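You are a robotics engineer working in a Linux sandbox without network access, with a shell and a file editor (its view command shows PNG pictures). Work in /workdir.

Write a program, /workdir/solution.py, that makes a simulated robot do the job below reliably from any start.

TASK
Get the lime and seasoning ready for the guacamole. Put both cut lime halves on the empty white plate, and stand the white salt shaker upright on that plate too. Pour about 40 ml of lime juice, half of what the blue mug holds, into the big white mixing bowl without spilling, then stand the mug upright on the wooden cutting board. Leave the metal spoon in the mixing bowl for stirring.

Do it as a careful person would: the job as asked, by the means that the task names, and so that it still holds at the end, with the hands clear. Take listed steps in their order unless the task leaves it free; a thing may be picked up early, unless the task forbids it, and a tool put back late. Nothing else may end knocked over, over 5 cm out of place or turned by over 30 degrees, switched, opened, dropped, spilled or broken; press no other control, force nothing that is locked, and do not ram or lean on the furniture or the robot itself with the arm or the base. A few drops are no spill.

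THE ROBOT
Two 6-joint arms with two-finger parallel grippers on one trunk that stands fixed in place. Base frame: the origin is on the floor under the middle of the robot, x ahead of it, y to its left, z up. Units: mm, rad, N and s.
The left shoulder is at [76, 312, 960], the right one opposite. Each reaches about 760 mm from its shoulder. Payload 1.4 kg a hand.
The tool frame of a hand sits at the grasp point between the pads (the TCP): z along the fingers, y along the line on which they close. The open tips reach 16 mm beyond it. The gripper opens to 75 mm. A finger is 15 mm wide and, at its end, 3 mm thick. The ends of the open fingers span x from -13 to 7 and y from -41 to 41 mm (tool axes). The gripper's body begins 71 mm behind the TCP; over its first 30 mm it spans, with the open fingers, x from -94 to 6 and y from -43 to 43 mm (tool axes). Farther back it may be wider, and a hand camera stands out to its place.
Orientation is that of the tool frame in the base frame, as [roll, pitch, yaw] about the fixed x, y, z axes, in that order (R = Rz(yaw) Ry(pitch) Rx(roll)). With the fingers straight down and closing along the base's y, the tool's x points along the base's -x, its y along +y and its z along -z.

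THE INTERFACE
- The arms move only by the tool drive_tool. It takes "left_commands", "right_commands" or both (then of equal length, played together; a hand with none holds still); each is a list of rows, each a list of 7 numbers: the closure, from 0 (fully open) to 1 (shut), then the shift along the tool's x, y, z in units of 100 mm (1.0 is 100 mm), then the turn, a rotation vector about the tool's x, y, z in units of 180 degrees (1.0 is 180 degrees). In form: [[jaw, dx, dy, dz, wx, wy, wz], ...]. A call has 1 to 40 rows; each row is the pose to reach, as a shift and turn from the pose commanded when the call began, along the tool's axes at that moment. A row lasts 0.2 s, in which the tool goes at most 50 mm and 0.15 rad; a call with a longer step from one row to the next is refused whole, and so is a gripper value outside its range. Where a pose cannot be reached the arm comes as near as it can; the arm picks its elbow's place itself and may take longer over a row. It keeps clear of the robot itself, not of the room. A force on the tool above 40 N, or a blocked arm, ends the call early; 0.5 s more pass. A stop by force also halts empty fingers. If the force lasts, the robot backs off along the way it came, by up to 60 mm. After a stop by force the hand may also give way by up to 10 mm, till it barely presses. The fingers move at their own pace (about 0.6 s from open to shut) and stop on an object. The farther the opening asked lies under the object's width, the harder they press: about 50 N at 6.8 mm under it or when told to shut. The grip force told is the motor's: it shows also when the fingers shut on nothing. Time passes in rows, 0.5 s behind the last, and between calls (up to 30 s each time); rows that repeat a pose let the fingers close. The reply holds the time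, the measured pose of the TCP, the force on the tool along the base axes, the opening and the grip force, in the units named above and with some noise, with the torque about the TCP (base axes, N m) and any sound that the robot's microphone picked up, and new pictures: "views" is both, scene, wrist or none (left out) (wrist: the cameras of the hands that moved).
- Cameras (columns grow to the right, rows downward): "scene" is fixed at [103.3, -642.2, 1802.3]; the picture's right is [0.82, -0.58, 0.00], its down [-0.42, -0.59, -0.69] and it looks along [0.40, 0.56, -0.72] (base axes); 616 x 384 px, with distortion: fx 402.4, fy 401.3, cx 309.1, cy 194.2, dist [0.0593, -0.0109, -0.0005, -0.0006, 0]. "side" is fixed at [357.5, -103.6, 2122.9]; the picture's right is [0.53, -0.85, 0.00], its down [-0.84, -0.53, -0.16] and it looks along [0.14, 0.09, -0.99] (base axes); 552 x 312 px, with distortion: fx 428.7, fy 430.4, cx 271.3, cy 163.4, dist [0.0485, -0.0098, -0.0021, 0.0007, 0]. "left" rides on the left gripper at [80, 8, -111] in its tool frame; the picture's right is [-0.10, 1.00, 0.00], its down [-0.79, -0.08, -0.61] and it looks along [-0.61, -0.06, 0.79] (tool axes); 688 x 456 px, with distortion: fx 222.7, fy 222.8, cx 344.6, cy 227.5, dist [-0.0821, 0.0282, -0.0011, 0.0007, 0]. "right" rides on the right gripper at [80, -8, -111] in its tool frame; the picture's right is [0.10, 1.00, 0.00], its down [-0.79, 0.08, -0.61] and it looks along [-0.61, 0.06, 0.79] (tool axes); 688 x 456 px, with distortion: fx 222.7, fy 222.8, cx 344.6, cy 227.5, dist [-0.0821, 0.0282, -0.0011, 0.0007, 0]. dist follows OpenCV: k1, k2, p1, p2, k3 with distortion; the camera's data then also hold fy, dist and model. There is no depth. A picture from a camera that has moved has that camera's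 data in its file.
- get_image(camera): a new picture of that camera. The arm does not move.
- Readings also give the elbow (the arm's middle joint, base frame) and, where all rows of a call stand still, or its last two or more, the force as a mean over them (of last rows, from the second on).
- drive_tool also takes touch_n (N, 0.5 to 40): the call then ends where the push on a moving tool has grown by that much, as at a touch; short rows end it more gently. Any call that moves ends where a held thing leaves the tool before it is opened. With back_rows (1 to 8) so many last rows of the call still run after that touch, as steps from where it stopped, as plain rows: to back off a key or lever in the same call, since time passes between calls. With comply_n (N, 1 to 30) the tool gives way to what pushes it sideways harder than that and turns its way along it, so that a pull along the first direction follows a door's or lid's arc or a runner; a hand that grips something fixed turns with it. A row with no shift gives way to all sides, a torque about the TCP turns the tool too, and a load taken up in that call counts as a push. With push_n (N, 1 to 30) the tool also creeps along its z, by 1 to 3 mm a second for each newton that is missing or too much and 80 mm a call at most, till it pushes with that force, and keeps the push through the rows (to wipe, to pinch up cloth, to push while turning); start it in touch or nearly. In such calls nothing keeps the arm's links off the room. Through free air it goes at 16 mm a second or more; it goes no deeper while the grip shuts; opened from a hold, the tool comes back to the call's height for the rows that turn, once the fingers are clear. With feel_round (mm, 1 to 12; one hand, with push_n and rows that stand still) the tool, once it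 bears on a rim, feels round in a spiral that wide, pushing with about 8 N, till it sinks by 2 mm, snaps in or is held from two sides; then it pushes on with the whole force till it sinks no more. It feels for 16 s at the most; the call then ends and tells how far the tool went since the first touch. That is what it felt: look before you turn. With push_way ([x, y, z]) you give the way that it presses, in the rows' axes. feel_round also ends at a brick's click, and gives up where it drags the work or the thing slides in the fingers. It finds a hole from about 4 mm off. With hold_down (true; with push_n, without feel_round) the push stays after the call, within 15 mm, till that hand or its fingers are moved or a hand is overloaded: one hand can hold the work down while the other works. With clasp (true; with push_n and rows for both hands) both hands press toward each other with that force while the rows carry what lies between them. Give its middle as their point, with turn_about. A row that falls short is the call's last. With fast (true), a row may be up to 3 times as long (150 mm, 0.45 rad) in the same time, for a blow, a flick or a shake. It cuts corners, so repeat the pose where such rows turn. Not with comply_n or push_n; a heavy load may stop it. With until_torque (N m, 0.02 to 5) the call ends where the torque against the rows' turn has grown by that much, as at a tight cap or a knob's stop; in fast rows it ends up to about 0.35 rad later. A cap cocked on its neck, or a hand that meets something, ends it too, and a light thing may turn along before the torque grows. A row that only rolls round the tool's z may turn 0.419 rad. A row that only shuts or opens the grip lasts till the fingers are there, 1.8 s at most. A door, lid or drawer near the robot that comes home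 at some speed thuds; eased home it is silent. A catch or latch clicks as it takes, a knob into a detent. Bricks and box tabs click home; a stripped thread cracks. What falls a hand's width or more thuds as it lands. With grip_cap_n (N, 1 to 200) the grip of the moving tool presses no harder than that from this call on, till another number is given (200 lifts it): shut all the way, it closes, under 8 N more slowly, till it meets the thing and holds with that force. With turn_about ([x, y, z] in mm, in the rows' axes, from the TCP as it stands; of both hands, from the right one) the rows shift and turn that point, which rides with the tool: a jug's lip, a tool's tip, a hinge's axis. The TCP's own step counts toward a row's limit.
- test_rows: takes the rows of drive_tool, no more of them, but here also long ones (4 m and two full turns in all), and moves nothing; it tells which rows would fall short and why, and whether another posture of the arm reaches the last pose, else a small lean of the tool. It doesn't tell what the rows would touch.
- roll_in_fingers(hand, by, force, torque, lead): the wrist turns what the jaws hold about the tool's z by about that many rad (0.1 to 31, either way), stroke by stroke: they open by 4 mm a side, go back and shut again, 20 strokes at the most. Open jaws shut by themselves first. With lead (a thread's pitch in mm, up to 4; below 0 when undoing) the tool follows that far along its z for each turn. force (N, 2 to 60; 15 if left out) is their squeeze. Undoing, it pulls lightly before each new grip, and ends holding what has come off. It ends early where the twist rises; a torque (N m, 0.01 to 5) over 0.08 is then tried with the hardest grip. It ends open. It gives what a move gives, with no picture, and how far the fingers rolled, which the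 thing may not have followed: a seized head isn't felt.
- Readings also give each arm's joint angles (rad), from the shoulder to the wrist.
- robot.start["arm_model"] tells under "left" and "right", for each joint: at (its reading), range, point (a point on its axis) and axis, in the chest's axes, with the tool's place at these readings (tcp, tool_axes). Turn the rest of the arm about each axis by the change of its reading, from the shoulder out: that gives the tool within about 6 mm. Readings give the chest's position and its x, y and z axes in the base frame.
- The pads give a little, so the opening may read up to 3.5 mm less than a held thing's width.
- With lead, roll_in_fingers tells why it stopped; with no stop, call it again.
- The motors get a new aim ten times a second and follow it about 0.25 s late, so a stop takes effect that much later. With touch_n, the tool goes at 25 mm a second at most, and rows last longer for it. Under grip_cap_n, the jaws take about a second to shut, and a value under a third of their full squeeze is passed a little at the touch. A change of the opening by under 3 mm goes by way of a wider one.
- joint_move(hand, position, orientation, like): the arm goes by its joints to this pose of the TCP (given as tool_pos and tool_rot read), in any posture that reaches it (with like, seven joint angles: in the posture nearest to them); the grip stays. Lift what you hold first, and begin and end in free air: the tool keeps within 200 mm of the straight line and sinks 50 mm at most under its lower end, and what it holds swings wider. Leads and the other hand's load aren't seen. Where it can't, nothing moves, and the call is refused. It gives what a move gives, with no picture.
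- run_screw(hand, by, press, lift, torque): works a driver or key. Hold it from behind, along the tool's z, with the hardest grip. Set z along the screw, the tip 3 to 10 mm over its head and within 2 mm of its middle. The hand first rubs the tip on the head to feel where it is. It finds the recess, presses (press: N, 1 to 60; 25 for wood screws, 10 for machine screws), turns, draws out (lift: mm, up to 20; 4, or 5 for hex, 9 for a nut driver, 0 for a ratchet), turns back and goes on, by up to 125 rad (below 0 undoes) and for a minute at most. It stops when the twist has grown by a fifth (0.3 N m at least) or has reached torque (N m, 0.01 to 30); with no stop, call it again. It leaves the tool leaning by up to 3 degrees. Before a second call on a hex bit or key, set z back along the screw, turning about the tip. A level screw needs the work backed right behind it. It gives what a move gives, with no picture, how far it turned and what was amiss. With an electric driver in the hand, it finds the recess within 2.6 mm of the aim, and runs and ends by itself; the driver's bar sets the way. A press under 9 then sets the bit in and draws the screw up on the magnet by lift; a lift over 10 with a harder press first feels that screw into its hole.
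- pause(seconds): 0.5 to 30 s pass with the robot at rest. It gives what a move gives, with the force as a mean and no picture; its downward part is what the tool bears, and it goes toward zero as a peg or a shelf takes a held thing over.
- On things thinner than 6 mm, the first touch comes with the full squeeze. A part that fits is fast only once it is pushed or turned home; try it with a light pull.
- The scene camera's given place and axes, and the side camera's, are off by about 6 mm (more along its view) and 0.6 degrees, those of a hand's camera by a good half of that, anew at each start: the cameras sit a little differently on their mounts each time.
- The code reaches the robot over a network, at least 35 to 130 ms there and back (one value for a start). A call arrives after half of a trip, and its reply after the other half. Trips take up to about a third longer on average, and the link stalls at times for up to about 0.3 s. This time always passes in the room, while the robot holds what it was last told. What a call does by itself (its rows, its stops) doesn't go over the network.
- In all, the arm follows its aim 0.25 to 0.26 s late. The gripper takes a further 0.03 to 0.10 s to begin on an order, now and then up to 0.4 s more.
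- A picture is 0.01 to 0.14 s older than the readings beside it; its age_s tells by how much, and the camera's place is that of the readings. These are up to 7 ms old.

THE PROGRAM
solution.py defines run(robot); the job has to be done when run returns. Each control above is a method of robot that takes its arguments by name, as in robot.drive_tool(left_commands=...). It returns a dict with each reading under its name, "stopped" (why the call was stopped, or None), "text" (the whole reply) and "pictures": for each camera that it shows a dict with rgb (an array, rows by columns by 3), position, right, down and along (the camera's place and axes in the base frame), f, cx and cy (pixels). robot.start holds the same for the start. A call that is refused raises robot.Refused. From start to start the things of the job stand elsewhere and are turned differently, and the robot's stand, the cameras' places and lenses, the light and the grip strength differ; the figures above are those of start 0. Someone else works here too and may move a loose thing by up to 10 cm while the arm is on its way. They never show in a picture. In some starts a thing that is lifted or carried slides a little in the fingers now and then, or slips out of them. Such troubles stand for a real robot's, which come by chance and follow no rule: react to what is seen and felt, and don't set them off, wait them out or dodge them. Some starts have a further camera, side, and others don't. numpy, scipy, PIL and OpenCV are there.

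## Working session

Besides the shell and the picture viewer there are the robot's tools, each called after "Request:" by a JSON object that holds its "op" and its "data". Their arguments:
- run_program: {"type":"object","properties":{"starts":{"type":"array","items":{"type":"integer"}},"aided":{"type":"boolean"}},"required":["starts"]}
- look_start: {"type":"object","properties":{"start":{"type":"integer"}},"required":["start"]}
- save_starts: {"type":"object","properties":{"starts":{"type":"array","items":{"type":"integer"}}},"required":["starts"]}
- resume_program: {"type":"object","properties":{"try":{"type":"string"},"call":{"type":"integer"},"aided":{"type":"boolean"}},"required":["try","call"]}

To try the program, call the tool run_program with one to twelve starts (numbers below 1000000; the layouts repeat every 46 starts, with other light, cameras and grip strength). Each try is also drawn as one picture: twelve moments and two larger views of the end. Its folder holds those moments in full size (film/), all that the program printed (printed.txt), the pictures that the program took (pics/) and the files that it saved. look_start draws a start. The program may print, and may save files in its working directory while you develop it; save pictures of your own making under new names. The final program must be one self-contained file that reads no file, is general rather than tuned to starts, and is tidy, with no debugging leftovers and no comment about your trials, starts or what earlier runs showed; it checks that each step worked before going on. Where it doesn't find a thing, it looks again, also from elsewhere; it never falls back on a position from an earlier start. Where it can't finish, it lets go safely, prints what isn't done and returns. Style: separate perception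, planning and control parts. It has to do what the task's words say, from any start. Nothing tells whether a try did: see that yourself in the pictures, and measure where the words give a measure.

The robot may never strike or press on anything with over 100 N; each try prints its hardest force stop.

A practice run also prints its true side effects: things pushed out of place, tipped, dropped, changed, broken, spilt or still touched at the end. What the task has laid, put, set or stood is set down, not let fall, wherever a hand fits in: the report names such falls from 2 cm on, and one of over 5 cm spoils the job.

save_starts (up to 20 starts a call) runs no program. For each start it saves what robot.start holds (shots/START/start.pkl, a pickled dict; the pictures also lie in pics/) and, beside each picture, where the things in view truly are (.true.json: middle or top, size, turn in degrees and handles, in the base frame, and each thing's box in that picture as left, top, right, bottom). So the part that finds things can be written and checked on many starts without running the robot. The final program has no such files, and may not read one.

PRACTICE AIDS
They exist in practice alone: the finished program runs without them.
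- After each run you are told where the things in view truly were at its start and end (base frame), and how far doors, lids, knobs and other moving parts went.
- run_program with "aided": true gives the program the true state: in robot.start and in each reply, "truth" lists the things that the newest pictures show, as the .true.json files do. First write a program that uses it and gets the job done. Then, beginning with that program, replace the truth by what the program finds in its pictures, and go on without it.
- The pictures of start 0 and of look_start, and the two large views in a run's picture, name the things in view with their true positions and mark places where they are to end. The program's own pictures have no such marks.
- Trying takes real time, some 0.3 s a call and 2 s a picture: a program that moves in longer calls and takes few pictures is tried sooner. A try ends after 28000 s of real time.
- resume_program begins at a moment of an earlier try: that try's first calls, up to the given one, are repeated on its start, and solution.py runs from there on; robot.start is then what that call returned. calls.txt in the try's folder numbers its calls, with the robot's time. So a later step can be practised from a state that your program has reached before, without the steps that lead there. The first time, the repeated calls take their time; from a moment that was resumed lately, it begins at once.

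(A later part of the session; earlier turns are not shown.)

```bash
cd /workdir/runs/007_start38; sed -n '/^TAKE/,$p' log.txt | grep -v "^   settled" | grep -v "  see .* \(scene\|side\)" | cut -c1-150 | awk '!(/held/ && prev ~ /held/){print} {prev=$0}'
```

```text
TAKE mug right cpu 18
PARK left cpu 18
    call 8 t=24.2 r rows 2 at [ 264.7 -377.5 1146. ] p33 lead [ 0.7 -1.   1.2] F [-0.4, -0.2, 0.4] w 40.1 g 0.0 
    call 9 t=28.2 r rows 17 at [ 432.1   16.5 1044.2] p62 lead [-0.3  0.1 -6.5] F [-0.3, -0.8, 1.4] w 40.1 g 0.1 
  see 10 right dtool [ 2.4 -2.1 -3.2] [-0.9  0.2  0.3] boa:0.29/0.91 bow:0.73/0.75 mug:0.60/0.99 fir:0.37/1.00 sec:0.69/1.00 sal:1.00/0.97 spo:0.75/0.
  search spoon [519.  159.6 935. ] yaw 179 merit 1.73
  see 10 right dtool [ 0.1  0.  -0. ] [-0. -0. -0.] boa:0.28/0.91 bow:0.73/0.74 mug:0.60/0.99 fir:0.37/1.00 sec:0.69/1.00 sal:1.00/0.97 spo:0.73/0.20
    call 13 t=36.0 r rows 6 at [ 453.7   27.3 1011.1] p62 lead [ 1.7 -1.1 -4.5] F [1.1, 2.5, 2.0] w 40.1 g 0.1 
    call 14 t=37.2 r rows 3 at [ 455.9   25.4 1010.6] p62 lead [ 1.2 -1.3 -5.7] F [-1.3, -0.7, 0.4] w 40.1 g 0.0 
  see 15 right dtool [-1.1  1.2 -0.1] [-0.   0.   0.2] boa:0.31/0.95 bow:0.68/0.64 mug:0.48/1.00 sec:0.70/0.86 sal:0.92/1.00 spo:0.73/0.16 fir:0.14/1.
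  search spoon [514.1 160.  935. ] yaw 179 merit 1.64
  see 15 right dtool [-0.2  0.2  0.1] [-0.  0. -0.] boa:0.32/0.98 bow:0.67/0.64 mug:0.48/1.00 fir:0.16/1.00 sec:0.70/0.86 sal:0.92/1.00 spo:0.74/0.24
    call 18 t=44.1 r rows 5 at [468.4  27.2 984.6] p61 lead [2.9 2.5 1. ] F [-3.6, -3.2, -0.4] w 40.1 g 0.0 
    call 19 t=45.3 r rows 3 at [471.   31.6 991.7] p62 lead [ 1.7  2.1 -0.7] F [-3.1, -2.4, -1.3] w 40.1 g 0.0 
    call 20 t=46.5 r rows 3 at [471.   31.3 991.3] p62 lead [ 0.5  2.  -1.9] F [-2.3, -2.2, 0.7] w 40.1 g 0.0 
    call 21 t=47.6 r rows 3 at [469.9  30.8 990.3] p62 lead [ 0.5  2.3 -2.2] F [-1.5, -2.2, 0.3] w 40.1 g 0.0 
    call 22 t=49.2 r rows 3 at [469.9  31.3 990.6] p62 lead [ 0.5  1.8 -2.5] F [-1.2, -0.4, 0.4] w 12.9 g 59.2 {'grip_cap_n': 60}
    call 23 t=50.8 r rows 5 at [468.3  30.2 993.9] p61 lead [-0.9  1.8 12.8] F [0.7, -1.3, -4.9] w 12.9 g 58.9 
    call 24 t=52.4 r rows 5 at [ 424.4   11.8 1002.9] p56 lead [ 7.1  5.7 36.9] F [3.8, 3.9, -2.9] w 12.8 g 59.3 
  see 25 right dtool [-0.8 -0.7 -1.3] [-0.2  0.2 -0.1] boa:0.42/1.00 bow:0.71/0.74 mug:0.42/0.97 fir:0.68/0.96 sec:0.68/0.95 sal:1.00/1.00 spo:0.59/0.
    held mug foot [471.8  30.2 941.3] tilt 7.4 moved [-0.1  1.9 -2.5] [0.1 0.3 0.6]
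  search spoon [514.1 160.3 935. ] yaw 179 merit 1.60
  see 25 right dtool [ 0.1 -0.  -0.1] [-0.  0. -0.] boa:0.40/1.00 bow:0.71/0.76 mug:0.42/0.95 fir:0.68/0.96 sec:0.68/0.95 sal:1.00/1.00 spo:0.63/0.24
    held mug foot [471.5  30.1 941.2] tilt 7.8 moved [ 0.2  1.9 -2.9] [0.  0.7 0.7]
Pour(lip=array([ 694.5,   11. , 1066.3]), way=np.float64(2.1657980617683297), side=np.float64(-1.0)) 0.5058995903726244
    call 30 t=65.3 r rows 21 at [ 670.6  -68.4 1039.2] p66 lead [ 4.6 -1.2 49. ] F [9.5, 5.3, 0.0] w 12.9 g 58.8 
  see 31 right dtool [-0.8  2.8 -2.5] [ 0.   0.4 -0.1] boa:0.07/0.82 bow:0.61/0.69 mug:0.41/0.35 sal:0.62/0.96 spo:0.80/0.27
    held mug foot [735.9 -65.7 992.3] tilt 46.7 moved [-0.1  2.1 -2.5] [-0.   1.1  0.9]
TILT 55
    call 34 t=71.0 r rows 9 at [ 671.4  -68.2 1039.8] p68 lead [ 3.3 -1.4 48.6] F [3.1, 2.1, -2.9] w 12.9 g 59.2 
    call 35 t=72.8 r rows 6 at [ 671.5  -71.8 1049.9] p69 lead [ 2.  -2.5 67.4] F [5.3, 2.7, -2.6] w 12.9 g 59.0 
  see 36 right dtool [ 0.3 -0.7 -0.6] [-0.1  0.1 -0.1] boa:0.06/1.00 bow:0.56/0.64 mug:0.42/0.53 sal:0.56/1.00 spo:0.71/0.33
    held mug foot [ 741.7  -76.  1011.3] tilt 54.9 moved [ 0.   2.3 -2.8] [0.  1.3 0.8]
  see 39 right dtool [ 0.1  0.  -0.1] [-0.  0. -0.] boa:0.06/0.90 bow:0.56/0.67 mug:0.42/0.52 sal:0.56/0.93 spo:0.70/0.34
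    held mug foot [ 741.6  -76.3 1011.7] tilt 54.9 moved [ 0.1  2.4 -2.9] [-0.   1.4  0.8]
TILT 60
    call 41 t=80.5 r rows 7 at [ 673.   -73.7 1054.6] p72 lead [-0.4 -0.1 63.1] F [6.1, 4.2, -3.2] w 12.9 g 59.3 
    call 42 t=81.6 r rows 3 at [ 672.2  -70.8 1056.4] p72 lead [-0.3 -0.2 66.3] F [9.9, 5.4, -2.6] w 12.9 g 59.0 
  see 43 right dtool [ 0.2 -0.8 -0.2] [-0.  -0.  -0.1] boa:0.05/1.00 bow:0.56/0.64 mug:0.42/0.62 sal:0.54/0.93 spo:0.62/0.32
    held mug foot [ 744.3  -76.9 1022.8] tilt 60.1 moved [ 0.2  2.5 -2.8] [-0.2  1.4  0.7]
  see 46 right dtool [ 0.1 -0.3  0.1] [ 0. -0. -0.] boa:0.05/1.00 bow:0.56/0.62 mug:0.42/0.60 sal:0.54/0.98 spo:0.61/0.37
    held mug foot [ 744.1  -77.  1022.8] tilt 60.0 moved [ 0.3  2.6 -2.8] [-0.3  1.5  0.7]
TILT 63
    call 48 t=88.9 r rows 5 at [ 673.5  -70.8 1059.4] p74 lead [-2.3  0.3 63.4] F [7.8, 3.2, -2.3] w 12.9 g 59.2 
    call 49 t=90.1 r rows 3 at [ 672.3  -69.3 1058.8] p74 lead [-1.4 -0.  62.7] F [3.9, 1.7, -3.5] w 12.9 g 58.5 
  see 50 right dtool [ 0.2 -0.3  0.1] [-0. -0. -0.] boa:0.03/0.80 bow:0.56/0.66 mug:0.42/0.66 sal:0.51/0.98 spo:0.34/0.35
    held mug foot [ 745.7  -76.2 1028.3] tilt 63.1 moved [ 0.3  2.7 -2.8] [-0.3  1.5  0.7]
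  see 53 right dtool [ 0.1 -0.   0. ] [ 0.  0. -0.] boa:0.03/0.80 bow:0.56/0.63 mug:0.42/0.67 sal:0.52/0.98 spo:0.36/0.30
    held mug foot [ 745.5  -76.1 1028.9] tilt 63.1 moved [ 0.4  2.8 -2.8] [-0.5  1.7  0.7]
TILT 66
    call 55 t=98.0 r rows 5 at [ 673.7  -67.9 1067.1] p77 lead [-3.5 -0.7 54.3] F [7.9, 4.4, -2.6] w 12.8 g 59.0 
    call 56 t=99.2 r rows 3 at [ 673.5  -68.1 1066.7] p77 lead [-3.3 -0.9 52.7] F [6.7, 3.4, -2.4] w 12.8 g 58.7 
  see 57 right dtool [0.2 0.1 0.1] [ 0.  0. -0.] boa:0.03/1.00 bow:0.57/0.64 mug:0.42/0.70 sal:0.49/0.92 spo:0.24/0.28
    held mug foot [ 748.4  -75.  1040.3] tilt 65.9 moved [ 0.5  2.8 -2.8] [-0.5  1.7  0.7]
  see 60 right dtool [0.1 0.1 0. ] [-0.  0. -0.] boa:0.03/1.00 bow:0.57/0.67 mug:0.42/0.73 sal:0.49/0.90 spo:0.18/0.14
    held mug foot [ 748.1  -75.  1040.3] tilt 65.8 moved [ 0.6  2.9 -2.9] [-0.6  1.8  0.7]
TILT 69
    call 62 t=106.4 r rows 5 at [ 672.9  -66.6 1069.2] p78 lead [-3.7 -1.7 52.7] F [6.0, 2.9, -2.9] w 12.8 g 58.9 
    call 63 t=107.5 r rows 3 at [ 672.7  -67.1 1066.2] p78 lead [-3.2 -2.  53. ] F [4.3, 2.0, -2.7] w 12.8 g 58.7 
  see 64 right dtool [0.1 0.1 0.1] [ 0. -0. -0.] boa:0.03/1.00 bow:0.56/0.65 mug:0.42/0.74 sal:0.50/0.95 spo:0.11/0.25
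    held mug foot [ 748.1  -75.  1042.2] tilt 69.0 moved [ 0.7  2.9 -2.9] [-0.7  1.9  0.7]
  see 67 right dtool [0. 0. 0.] [-0.  0. -0.] boa:0.03/1.00 bow:0.56/0.70 mug:0.42/0.78 sal:0.50/0.97 spo:0.11/0.25
    held mug foot [ 747.9  -75.1 1042.3] tilt 69.0 moved [ 0.8  3.  -2.9] [-0.9  2.   0.6]
TILT 72
    call 69 t=115.0 r rows 5 at [ 672.8  -67.4 1069.4] p79 lead [-4.5 -0.9 52.3] F [5.2, 2.5, -3.2] w 12.8 g 59.2 
    call 70 t=116.2 r rows 3 at [ 672.1  -67.  1068.9] p79 lead [-4.4 -0.6 53.2] F [6.7, 4.8, -1.1] w 12.8 g 59.1 
  see 71 right dtool [ 0.1 -0.1  0. ] [-0. -0. -0.] boa:0.03/1.00 bow:0.56/0.66 mug:0.42/0.79 sal:0.51/0.95 spo:0.09/0.14
    held mug foot [ 748.2  -75.7 1046.8] tilt 71.8 moved [ 0.9  3.  -3. ] [-0.9  2.   0.6]
  see 74 right dtool [ 0.  0. -0.] [-0.  0. -0.] boa:0.03/1.00 bow:0.56/0.68 mug:0.42/0.83 sal:0.51/0.95 spo:0.09/0.14
    held mug foot [ 747.9  -75.7 1046.8] tilt 71.8 moved [ 0.9  3.1 -3. ] [-1.   2.1  0.6]
TILT 75.7
    call 76 t=123.7 r rows 6 at [ 670.9  -65.9 1073.8] p81 lead [-4.5 -0.5 51.4] F [6.4, 3.1, -2.8] w 12.8 g 58.6 
    call 77 t=124.8 r rows 3 at [ 670.9  -65.4 1074.3] p82 lead [-3.7 -0.1 55.6] F [1.7, -0.5, -4.9] w 12.8 g 58.7 
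  see 78 right dtool [ 0.1 -0.1 -0.1] [-0. -0. -0.] boa:0.03/1.00 bow:0.55/0.71 mug:0.42/0.85 sal:0.52/0.97 spo:0.07/0.00
    held mug foot [ 748.   -75.4 1056.6] tilt 75.8 moved [ 1.   3.1 -3. ] [-1.1  2.1  0.6]
  see 81 right dtool [ 0.   0.1 -0. ] [-0. -0. -0.] boa:0.03/0.80 bow:0.55/0.69 mug:0.42/0.90 sal:0.51/0.92 spo:0.07/0.20
    held mug foot [ 747.9  -75.3 1057.2] tilt 75.8 moved [ 1.1  3.1 -3.1] [-1.2  2.2  0.5]
    call 83 t=134.5 r rows 17 at [ 669.7  -68.7 1074.2] p72 lead [ 4.  -0.7 46. ] F [-4.6, -1.6, -5.9] w 12.2 g 58.9 
  see 84 right dtool [-1.1  1.8  0.3] [0.1 0.  0.2] boa:0.06/0.89 bow:0.84/0.75 mug:0.43/0.58 sal:0.30/0.88 spo:0.64/0.43
    held mug foot [ 738.4  -65.5 1036.3] tilt 48.3 moved [ 1.1  3.3 -2.7] [-1.3  2.2  0.5]
SET_DOWN mug cpu 64
    call 87 t=141.3 r rows 18 at [ 437.2  -19.7 1009.4] p58 lead [ 8.6  8.6 26.1] F [0.5, -0.1, -1.5] w 12.2 g 59.1 
  see 88 right dtool [ 1.1 -1.4  0.4] [-0.3  0.  -0.3] boa:0.27/1.00 bow:0.84/0.73 mug:0.42/0.43 fir:0.23/1.00 sec:0.45/0.93 sal:1.00/0.83 spo:0.39/0.
    held mug foot [479.9  12.3 951.1] tilt 6.3 moved [ 1.1  3.3 -3.2] [-1.3  2.2  0.4]
  search spoon [518.5 160.3 935. ] yaw 179 merit 1.53
  see 88 right dtool [ 0.1 -0.2 -0.1] [ 0. -0.  0.] boa:0.27/1.00 bow:0.84/0.72 mug:0.42/0.43 fir:0.26/1.00 sec:0.47/0.94 sal:1.00/0.83 spo:0.41/0.00
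    held mug foot [479.9  12.1 951. ] tilt 6.3 moved [ 1.2  3.3 -3.2] [-1.3  2.2  0.4]
    call 91 t=148.3 r rows 7 at [468.1   4.4 996. ] p63 lead [3.  4.6 2.8] F [-3.7, -3.4, -0.7] w 12.2 g 59.1 
    call 92 t=149.6 r rows 3 at [471.2   6.7 996.2] p63 lead [2.8 6.  8.1] F [-3.9, -4.2, -2.1] w 12.2 g 58.8 
    call 93 t=150.7 r rows 3 at [470.9   7.2 996.5] p63 lead [ 2.8  6.8 13.2] F [-2.3, -1.9, -2.0] w 12.2 g 59.2 
    call 94 t=151.9 r rows 3 at [471.    7.4 997.2] p63 lead [ 2.7  7.4 17.6] F [0.1, 0.3, -2.7] w 12.2 g 59.0 
  see 95 right dtool [ 0.9 -0.7 -0.2] [-0.1 -0.  -0.2] boa:0.25/0.97 bow:0.89/0.67 mug:0.42/0.46 sal:1.00/0.98 spo:0.46/0.03
    held mug foot [517.5  43.7 943.8] tilt 1.0 moved [ 1.2  3.3 -3.2] [-1.3  2.2  0.4]
  search spoon [513.3 160.2 935. ] yaw 179 merit 1.50
  see 95 right dtool [ 0.2 -0.  -0.1] [-0. -0. -0.] boa:0.25/0.97 bow:0.89/0.68 mug:0.42/0.46 sal:1.00/0.98 spo:0.47/0.06
    held mug foot [517.7  43.6 943.7] tilt 1.0 moved [ 1.2  3.3 -3.3] [-1.3  2.2  0.4]
    call 98 t=158.3 r rows 5 at [480.5  14.9 993.1] p65 lead [2.9 7.3 8. ] F [-4.3, -3.1, 0.1] w 12.2 g 58.7 
    call 99 t=159.4 r rows 3 at [481.7  17.2 993. ] p65 lead [2.1 5.6 2.8] F [-3.8, -2.5, -0.2] w 12.2 g 58.4 
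    call 100 t=160.6 r rows 3 at [482.1  17.4 992.7] p65 lead [ 0.8  3.6 -2.2] F [-4.1, -3.7, -0.6] w 12.2 g 58.8 
LET_GO right cpu 73
    call 101 t=162.2 r rows 2 at [482.1  16.4 992.2] p65 lead [ 0.8  4.6 -1.7] F [-0.1, 0.3, 0.9] w 36.4 g 0.1 
    call 102 t=164.2 r rows 7 at [ 452.9   -3.2 1043.6] p66 lead [-3.4 -0.3  0.4] F [4.1, 0.9, 1.4] w 36.4 g 0.1 
  see 103 right dtool [ 0.6 -0.6  0.8] [ 0.1 -0.1 -0. ] boa:0.17/1.00 bow:0.97/0.82 mug:0.64/1.00 sal:1.00/1.00 spo:0.47/0.03
  search spoon [518.5 159.7 935. ] yaw 179 merit 1.61
  see 103 right dtool [-0.3 -0.6  0. ] [ 0. -0.  0.] boa:0.18/0.96 bow:0.97/0.81 mug:0.62/0.98 sal:1.00/1.00 spo:0.49/0.38
PARK right cpu 78
    call 106 t=172.9 r rows 16 at [ 269.  -376.1 1147.2] p35 lead [-1.8 -1.9  3.5] F [0.7, 0.6, -2.3] w 36.4 g 0.0 
  see 109 right dtool [-0.   0.2  0.7] [ 0.2 -0.4 -0.1] boa:0.69/0.98 bow:1.00/0.90 mug:0.67/0.98 pla:0.92/1.00 fir:0.85/0.94 sec:0.78/0.86 sal:0.50/0
  world board [620.3 -41.3 914.7] yaw 1 tilt 0
  world bowl [706.4 -11.6 935.3] yaw 0 tilt 0
  world mug [525.3  53.4 935. ] yaw -146 tilt 0
  world plate [ 665.3 -415.1  915.2] yaw 0 tilt 0
  world first lime [ 550.7 -179.6  934.8] yaw 0 tilt 0
  world second lime [ 615.  -185.4  934.9] yaw 0 tilt 0
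  world salt [ 776.9 -160.3  934.9] yaw 0 tilt 0
  world spoon [520.5 163.7 935.2] yaw 178 tilt 0
  arm left [-0.1 -0.1  0.  -0.7 -0.9  0.7 -5.4  1.  -1.7 -0.1 -0.2  0. ] mount [ 0.1 -0.2  5.7]
  arm right [-0.1  0.5  0.   2.  -0.6  1.4  0.8 -4.1  1.2 -0.2 -0.3 -0. ] mount [-2.2 -0.4 -3.9]
```

```bash
cd /workdir && wc -l src/*.py dev/*.py && cat src/a_geometry.py
```

```text
   329 src/a_geometry.py
   499 src/b_perception.py
   284 src/c_planning.py
   103 src/d_control.py
   112 src/e_job.py
    67 dev/base.py
    20 dev/c1.py
    32 dev/cam.py
    17 dev/col.py
    24 dev/e1.py
    32 dev/e2.py
    24 dev/f1.py
    14 dev/fr.py
    64 dev/hook.py
    17 dev/k0.py
    18 dev/k1.py
    28 dev/lib.py
    21 dev/mh.py
    14 dev/mont.py
    14 dev/o1.py
    11 dev/s1.py
    29 dev/s2.py
    22 dev/s3.py
    29 dev/s4.py
    22 dev/s5.py
    19 dev/sp1.py
    16 dev/summ.py
     6 dev/summ2.py
     7 dev/t0.py
    22 dev/t1.py
    22 dev/t2.py
    11 dev/t3.py
   133 dev/vis.py
    14 dev/x1.py
    23 dev/x2.py
  2119 total
"""Lime halves and salt onto the plate, half the mug's juice and the spoon into the bowl.

Parts: geometry, perception, planning, control, the job. Units are mm, rad and N.
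Poses are 4 x 4 matrices in the base frame. A thing's frame sits in the middle of its foot.
"""
import itertools
from dataclasses import dataclass

import cv2
import numpy as np
from scipy.spatial import ConvexHull
from scipy.spatial.distance import cdist
from scipy.spatial.transform import Rotation

# ======================================================================================
# GEOMETRY: poses, the arms' kinematics and the shapes of the hand and of the things
# ======================================================================================

DEG = np.pi / 180
UP = np.array([0.0, 0.0, 1.0])


class Trouble(Exception):
    """A step didn't work; the message says what was seen."""


def unit(v):
    v = np.asarray(v, float)
    return v / np.maximum(np.linalg.norm(v, axis=-1, keepdims=True), 1e-12)


def wrap(angle):
    return (angle + np.pi) % (2 * np.pi) - np.pi


def bearing(v):
    return np.arctan2(v[..., 1], v[..., 0])


def level(angle):
    """The level unit vector with this bearing."""
    angle = np.asarray(angle, float)
    return np.stack([np.cos(angle), np.sin(angle), 0 * angle], -1)


def shift(v):
    v = np.asarray(v, float)
    pose = np.tile(np.eye(4), v.shape[:-1] + (1, 1))
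    pose[..., :3, 3] = v
    return pose


def spin(axis, angle):
    """The turn about axis 0, 1 or 2 by an angle, or by each of many."""
    angle = np.asarray(angle, float)
    i, j = (axis + 1) % 3, (axis + 2) % 3
    pose = np.tile(np.eye(4), angle.shape + (1, 1))
    pose[..., i, i] = pose[..., j, j] = np.cos(angle)
    pose[..., j, i] = np.sin(angle)
    pose[..., i, j] = -np.sin(angle)
    return pose


def nudged(pose, twist):
    """The pose shifted by twist[:3] and turned about its own origin by twist[3:]."""
    out = pose.copy()
    out[..., :3, :3] = cv2.Rodrigues(np.array(twist[3:], float))[0] @ pose[..., :3, :3]
    out[..., :3, 3] += twist[:3]
    return out


def twist_between(a, b):
    """The twist that nudges pose a into pose b."""
    turn = Rotation.from_matrix(b[:3, :3] @ a[:3, :3].T).as_rotvec()
    return np.r_[b[:3, 3] - a[:3, 3], turn]


def inverse(pose):
    return np.linalg.inv(pose)


def carry(pose, points):
    """Points of a frame, in the frame that its pose (or each of many) is given in."""
    return np.asarray(points, float) @ np.swapaxes(pose[..., :3, :3], -1, -2) + pose[..., None, :3, 3]


def tilt_of(pose):
    return np.arccos(np.clip(pose[..., 2, 2], -1, 1))


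def hand_pose(place, heading, pitch, lean=0.0):
    """Fingers pitched from straight down toward the heading, then leant about it."""
    down = np.diag([-1.0, 1.0, -1.0, 1.0])
    return shift(place) @ spin(2, heading) @ spin(0, lean) @ spin(1, -np.asarray(pitch)) @ down


# ---- the arms ------------------------------------------------------------------------

HANDS = ("left", "right")
MIRROR = {"left": -1.0, "right": 1.0}
ARM_BASE = {"left": np.array([60.0, 300.0, 960.0]), "right": np.array([60.0, -300.0, 960.0])}
SHOULDER, UPPER_ARM, WRIST = 20.0, 264.0, 74.0
FOREARM = np.array([245.0, 0.0, 60.0])
FLANGE_TO_TOOL = np.array([[0, 0, 1, 166.3], [0, 1, 0, 0], [-1, 0, 0, -44.0], [0, 0, 0, 1]])
JOINT_LOW = np.array([-2.583, -1.536, 0.035, -1.536, 0.035, -2.059])
JOINT_HIGH = np.array([3.019, 2.059, 3.054, 1.536, 3.107, 2.059])
FULL_OPENING = 75.0


def arm_frames(hand, q):
    """Frames of upper arm, forearm, wrist and tool at the joint angles q[..., 6]."""
    q, side = np.asarray(q, float), MIRROR[hand]
    upper = shift(ARM_BASE[hand]) @ spin(2, side * q[..., 0]) @ shift([SHOULDER, 0, 0]) @ spin(1, q[..., 1])
    fore = upper @ shift([0, 0, UPPER_ARM]) @ spin(1, q[..., 2] - np.pi / 2)
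    wrist = fore @ shift(FOREARM) @ spin(1, q[..., 3])
    flange = wrist @ shift([WRIST, 0, 0]) @ spin(2, side * (np.pi / 2 - q[..., 4])) @ spin(0, side * q[..., 5])
    return upper, fore, wrist, flange @ FLANGE_TO_TOOL


def arm_angles(hand, tool):
    """Joint angles for a tool pose (or many), and the mm of reach that are left over."""
    side = MIRROR[hand]
    flange = tool @ inverse(FLANGE_TO_TOOL)
    centre, along, top = flange[..., :3, 3] - ARM_BASE[hand], flange[..., :3, 0], flange[..., :3, 2]
    heading = bearing(centre)
    ahead, across = level(heading), level(heading + np.pi / 2)
    rise = np.arctan2(along[..., 2], np.sum(along * ahead, -1))
    out = np.sum(centre * ahead, -1) - SHOULDER - WRIST * np.cos(rise)
    high = centre[..., 2] - WRIST * np.sin(rise)
    span, fore, crook = np.hypot(out, high), np.linalg.norm(FOREARM), np.arctan2(FOREARM[2], FOREARM[0])
    bend = np.arccos(np.clip((span**2 - UPPER_ARM**2 - fore**2) / (2 * UPPER_ARM * fore), -1, 1))
    lift = np.arctan2(high, out) + np.arctan2(fore * np.sin(bend), UPPER_ARM + fore * np.cos(bend))
    axis = UP * np.cos(rise)[..., None] - ahead * np.sin(rise)[..., None]
    swing = np.arcsin(np.clip(np.sum(along * across, -1), -1, 1))
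    roll = np.arctan2(np.sum(top * np.cross(along, axis), -1), np.sum(top * axis, -1))
    q = [side * heading, np.pi / 2 - lift, bend + crook, lift - bend - crook - rise,
         np.pi / 2 - side * swing, side * roll]
    return np.stack(q, -1), UPPER_ARM + fore - span


class Arm:
    """An arm as it truly stands: with its joints' offsets, its base's error and some play."""

    def __init__(self, hand, errors, play):
        self.hand, self.offsets, self.play = hand, errors[:6], play
        self.base = nudged(shift(ARM_BASE[hand]), errors[6:]) @ shift(-ARM_BASE[hand])

    def true_angles(self, read_pose):
        return arm_angles(self.hand, read_pose)[0] + self.offsets

    def true_pose(self, read_pose):
        return self.frames(self.true_angles(read_pose))[3]

    def read_pose(self, angles):
        return arm_frames(self.hand, angles - self.offsets)[3]

    def frames(self, angles):
        *links, tool = (self.base @ frame for frame in arm_frames(self.hand, angles))
        return (*links, nudged(tool, self.play))

    def solve(self, tool):
        """The true angles for tool poses, and the least slack (mm or degrees) to the arm's limits."""
        angles, reach = arm_angles(self.hand, inverse(self.base) @ nudged(tool, -self.play))
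        return angles, np.minimum(reach, self.slack(angles))

    def slack(self, angles):
        low, high = JOINT_LOW + np.maximum(self.offsets, 0), JOINT_HIGH + np.minimum(self.offsets, 0)
        return np.minimum(angles - low, high - angles).min(-1) / DEG


def beads(start, end, radius, gap=None):
    """Spheres (x, y, z, radius) along a line."""
    count = int(np.ceil(np.linalg.norm(np.subtract(end, start)) / (gap or radius))) + 1
    return np.c_[np.linspace(start, end, count), np.full(count, radius)]


def ring(radius, height, bead, count):
    return np.c_[radius * level(np.arange(count) * 2 * np.pi / count) + height * UP, np.full(count, bead)]


LINK_SPHERES = (
    beads((0, 0, 40), (0, 0, UPPER_ARM), 45.0, 56),
    beads((0, 0, 50), FOREARM, 42.0, 50),
    np.array([[40, 0, 0, 42], [WRIST, 0, 0, 38], [WRIST, 0, 50, 38], [35, 0, 50, 36.0]]),
)


def hand_spheres(hand, opening):
    """The hand as spheres in the tool frame: those of body and camera, and those of the fingers."""
    y = -8 * MIRROR[hand]
    body = [beads((-44, 0, -166), (-44, 0, -110), 33.0), beads((72, y, -125), (-15, 0, -145), 6.0, 14),
            np.array([[87.0, y, -120.0, 17.0]])]
    body += [beads((x, -32, -84), (x, 32, -84), 18.0, 22) for x in (-8, -44, -80)]
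    fingers = [beads((4.3, 1.6, 14.4), (-2.5, 1.6, 14.4), 1.7, 4), beads((3.5, 2.5, 7), (2, 4.3, -13), 3.2, 7),
               beads((-9, 2.5, 5), (-32, 6, -30), 4.5, 11), beads((-1, 8, -27), (-5, 14, -58), 9.0, 16),
               beads((-45, 9, -48), (-80, 11, -66), 11.0, 20)]
    fingers = np.vstack(fingers) + [0, opening / 2, 0, 0]
    return np.vstack(body), np.vstack([fingers, fingers * [1, -1, 1, 1]])


def placed(pose, spheres):
    """Spheres of a frame, carried to its pose (or each of many)."""
    centres = carry(pose, spheres[:, :3])
    return np.concatenate([centres, np.broadcast_to(spheres[:, 3:], centres.shape[:-1] + (1,))], -1)


def arm_spheres(hand, frames, opening):
    """An arm at these frames as spheres: those of links, body and camera, and those of the fingers."""
    body, fingers = hand_spheres(hand, opening)
    parts = [placed(frame, spheres) for frame, spheres in zip(frames, LINK_SPHERES + (body,))]
    return np.concatenate(parts, -2), placed(frames[3], fingers)


class Solid:
    """A convex body that tells its outline as seen from an eye."""

    def __init__(self, points):
        hull = ConvexHull(points)
        face, k = np.nonzero(hull.neighbors > np.arange(len(hull.neighbors))[:, None])
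        self.planes = hull.equations
        self.edge_faces = np.c_[face, hull.neighbors[face, k]]
        self.edges = hull.points[np.c_[hull.simplices[face, (k + 1) % 3], hull.simplices[face, (k + 2) % 3]]]
        self.middle = hull.points[hull.vertices].mean(0)
        self.corners = hull.points[hull.vertices]

    def outline(self, eye, gap):
        """Outline points in their order, gap rad apart as seen, and their outward normals."""
        front = self.planes[:, :3] @ eye + self.planes[:, 3] > 0
        edges = self.edges[front[self.edge_faces[:, 0]] != front[self.edge_faces[:, 1]]]
        if not len(edges):
            return np.zeros((0, 3)), np.zeros((0, 3))
        cuts = np.ceil(np.linalg.norm(edges[:, 1] - edges[:, 0], axis=1) / 2).astype(int)
        edge = np.repeat(np.arange(len(edges)), cuts)
        step = (edges[edge, 1] - edges[edge, 0]) / cuts[edge, None]
        points = edges[edge, 0] + step * (np.arange(len(edge)) - (np.cumsum(cuts) - cuts)[edge] + 0.5)[:, None]
        rays = points - eye
        normals = np.cross(rays, step)
        seen_length = np.linalg.norm(normals, axis=1) / np.sum(rays**2, 1)
        normals = unit(normals * np.sign(np.sum((points - self.middle) * normals, 1))[:, None])
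        sight = unit(self.middle - eye)
        across = unit(np.cross(sight, [0.3, 0.5, 0.8]))
        order = np.argsort(np.arctan2(rays @ across, rays @ np.cross(sight, across)))
        way = np.cumsum(seen_length[order])
        keep = order[np.unique(np.searchsorted(way, np.arange(min(gap, way[-1]) / 2, way[-1], gap)))]
        return points[keep], normals[keep]


def lathe(profile):
    return Solid(np.vstack([ring(radius, height, 0, 40)[:, :3] for radius, height in profile]))


def block(*spans):
    return Solid(np.array(list(itertools.product(*spans)), float))


FINGER = np.array([(6, 0, 16), (6, 3, 16), (-4, 0, 16), (-4, 3, 16), (-50, 0, -48), (-50, 20, -48),
                   (6, 0, -71), (6, 28, -57), (-90, 0, -71), (-90, 22, -71)], float)
FINGER_SOLIDS = {side: Solid(FINGER * [1, side, 1]) for side in (-1, 1)}
PALM_SOLIDS = (block((-94, 8), (-50, 50), (-101, -63)), block((-78, -10), (-32, 32), (-200, -101)))
FINGER_EDGES = (((6, 3.1, 16), (6, 8.6, -13)), ((6, 8.6, -13), (6, 25, -52)), ((-3.6, 0, 16), (-36.6, 0, -30)))

# ---- the things ----------------------------------------------------------------------

COUNTER_TOP, BOARD_THICKNESS, PLATE_FLOOR = 915.0, 20.0, 6.0
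BOARD_TOP = COUNTER_TOP + BOARD_THICKNESS
BOARD_HALF = np.array([188.5, 257.5])
MUG_HEIGHT, MUG_WALL = 95.0, 37.0
BOWL_HEIGHT, BOWL_RADIUS = 96.0, 109.0


@dataclass
class Shape:
    colour: str  # the colour map in which it stands out
    solids: tuple  # its convex parts, for outlines; the first one is the easiest to find
    walls: tuple = ()  # (r0, z0, r1, z1, half thickness), turned about its z, for clearance
    knobs: np.ndarray = None  # spheres for the parts that aren't round
    spheres: np.ndarray = None  # all of it as spheres, for carrying
    round: bool = True  # whether it looks the same from all sides


def slab(side_view, half_width):
    """A flat part, given by (x, z) points, that is as wide as given at each of them."""
    halves = np.broadcast_to(half_width, len(side_view))
    return Solid(np.array([(x, s * w, z) for (x, z), w in zip(side_view, halves) for s in (-1, 1)], float))


HANDLE_LINE = [(42, 78), (52, 82), (63, 78), (70, 68), (72.5, 55), (70, 43), (62, 31), (52, 22), (42, 18)]
HANDLE_RIDGE = [(34, 80), (44, 84), (53, 86), (64, 82), (72, 73), (77, 58), (75, 44), (67, 30), (55, 19), (34, 12)]
MUG_HANDLE = np.array([(x, 0, z, 6.5) for x, z in HANDLE_LINE])
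MUG_EAR = slab(HANDLE_LINE + HANDLE_RIDGE, [7] * len(HANDLE_LINE) + [2] * len(HANDLE_RIDGE))
SPOON_END = -157.0
SPOON_HEAD = Solid(np.vstack([ring(1, 0, 0, 24)[:, :3] * [rx, ry, 0] + z * UP
                              for rx, ry, z in ((8, 5, 0), (22, 14, 5), (31, 19.5, 12))]))
SPOON_STEM = slab([(SPOON_END, 0.5), (SPOON_END, 3), (-145, 1.5), (-145, 4), (-120, 4), (-120, 6.5),
                   (-45, 14), (-45, 17)], [2.5, 2.5, 5.5, 5.5, 5.7, 5.7, 2.7, 2.7])
SPOON_SPHERES = np.vstack([beads((-154, 0, 3), (-45, 0, 15), 3.0, 8), [(-35, 0, 13, 3), (0, 0, 8, 8)],
                           beads((-18, 9, 10), (20, 9, 10), 6.0, 10), beads((-18, -9, 10), (20, -9, 10), 6.0, 10),
                           [(25, 0, 10, 5)]])
SHAPES = {
    "board": Shape("wood", (block(BOARD_HALF[0] * np.array([-1, 1]), BOARD_HALF[1] * np.array([-1, 1]),
                                  (0, BOARD_THICKNESS)),), round=False),
    "bowl": Shape("white", (lathe([(55, 0), (74, 4.5), (83.6, 19.3), (95, 38), (100.5, 48.4), (104.6, 63.8),
                                   (109.1, 95.5), (107.9, 96.5)]),),
                  walls=((0, 3, 68, 3, 3), (68, 4, 92, 38, 4), (92, 38, 102, 64, 4), (102, 64, 107, 93, 3))),
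    "plate": Shape("white", (lathe([(52.5, 0), (99.2, 19.5), (97.4, 21.1)]),),
                   walls=((62, 4.5, 98, 18, 3),)),
    "mug": Shape("blue", (lathe([(34.6, 0), (37.5, 3.3), (39.2, 93.9), (38, 95.8)]), MUG_EAR),
                 walls=((0, 3, 35, 3, 3), (35.5, 3, 37, 93, 2.2)), knobs=MUG_HANDLE, round=False,
                 spheres=np.vstack([ring(32, 6, 6, 16), ring(27, 35, 12, 10), ring(27, 62, 12, 10),
                                    ring(34, 90, 5, 18), MUG_HANDLE])),
    "salt": Shape("white", (lathe([(16, 0), (19.9, 2.1), (20.2, 84.3), (15.2, 90), (10, 90.4)]),),
                  walls=((0, 20, 0, 71, 20), (16, 4, 16, 86, 4)),
                  spheres=np.vstack([beads((0, 0, 20), (0, 0, 71), 20.0), ring(16, 4, 4, 8)])),
    "lime": Shape("green", (lathe([(7.4, 0), (15.9, 5.6), (21.3, 12.1), (23.5, 22.2), (24.5, 27.6)]),),
                  walls=((0, 14, 10, 14, 13), (0, 24, 22, 24, 3.5)),
                  spheres=np.vstack([[(0, 0, 14, 14)], ring(18, 20, 7, 10)])),
    "spoon": Shape("metal", (SPOON_HEAD, SPOON_STEM), knobs=SPOON_SPHERES, spheres=SPOON_SPHERES, round=False),
}
FOOTPRINT = {"bowl": 75.0, "mug": 39.0, "salt": 20.0, "lime": 24.0, "spoon": 15.0}
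LIMES = ("first lime", "second lime")
THINGS = ("board", "bowl", "mug", "plate", *LIMES, "salt", "spoon")


def kind_of(name):
    return name.split()[-1]


def shape_of(name):
    return SHAPES[kind_of(name)]
```

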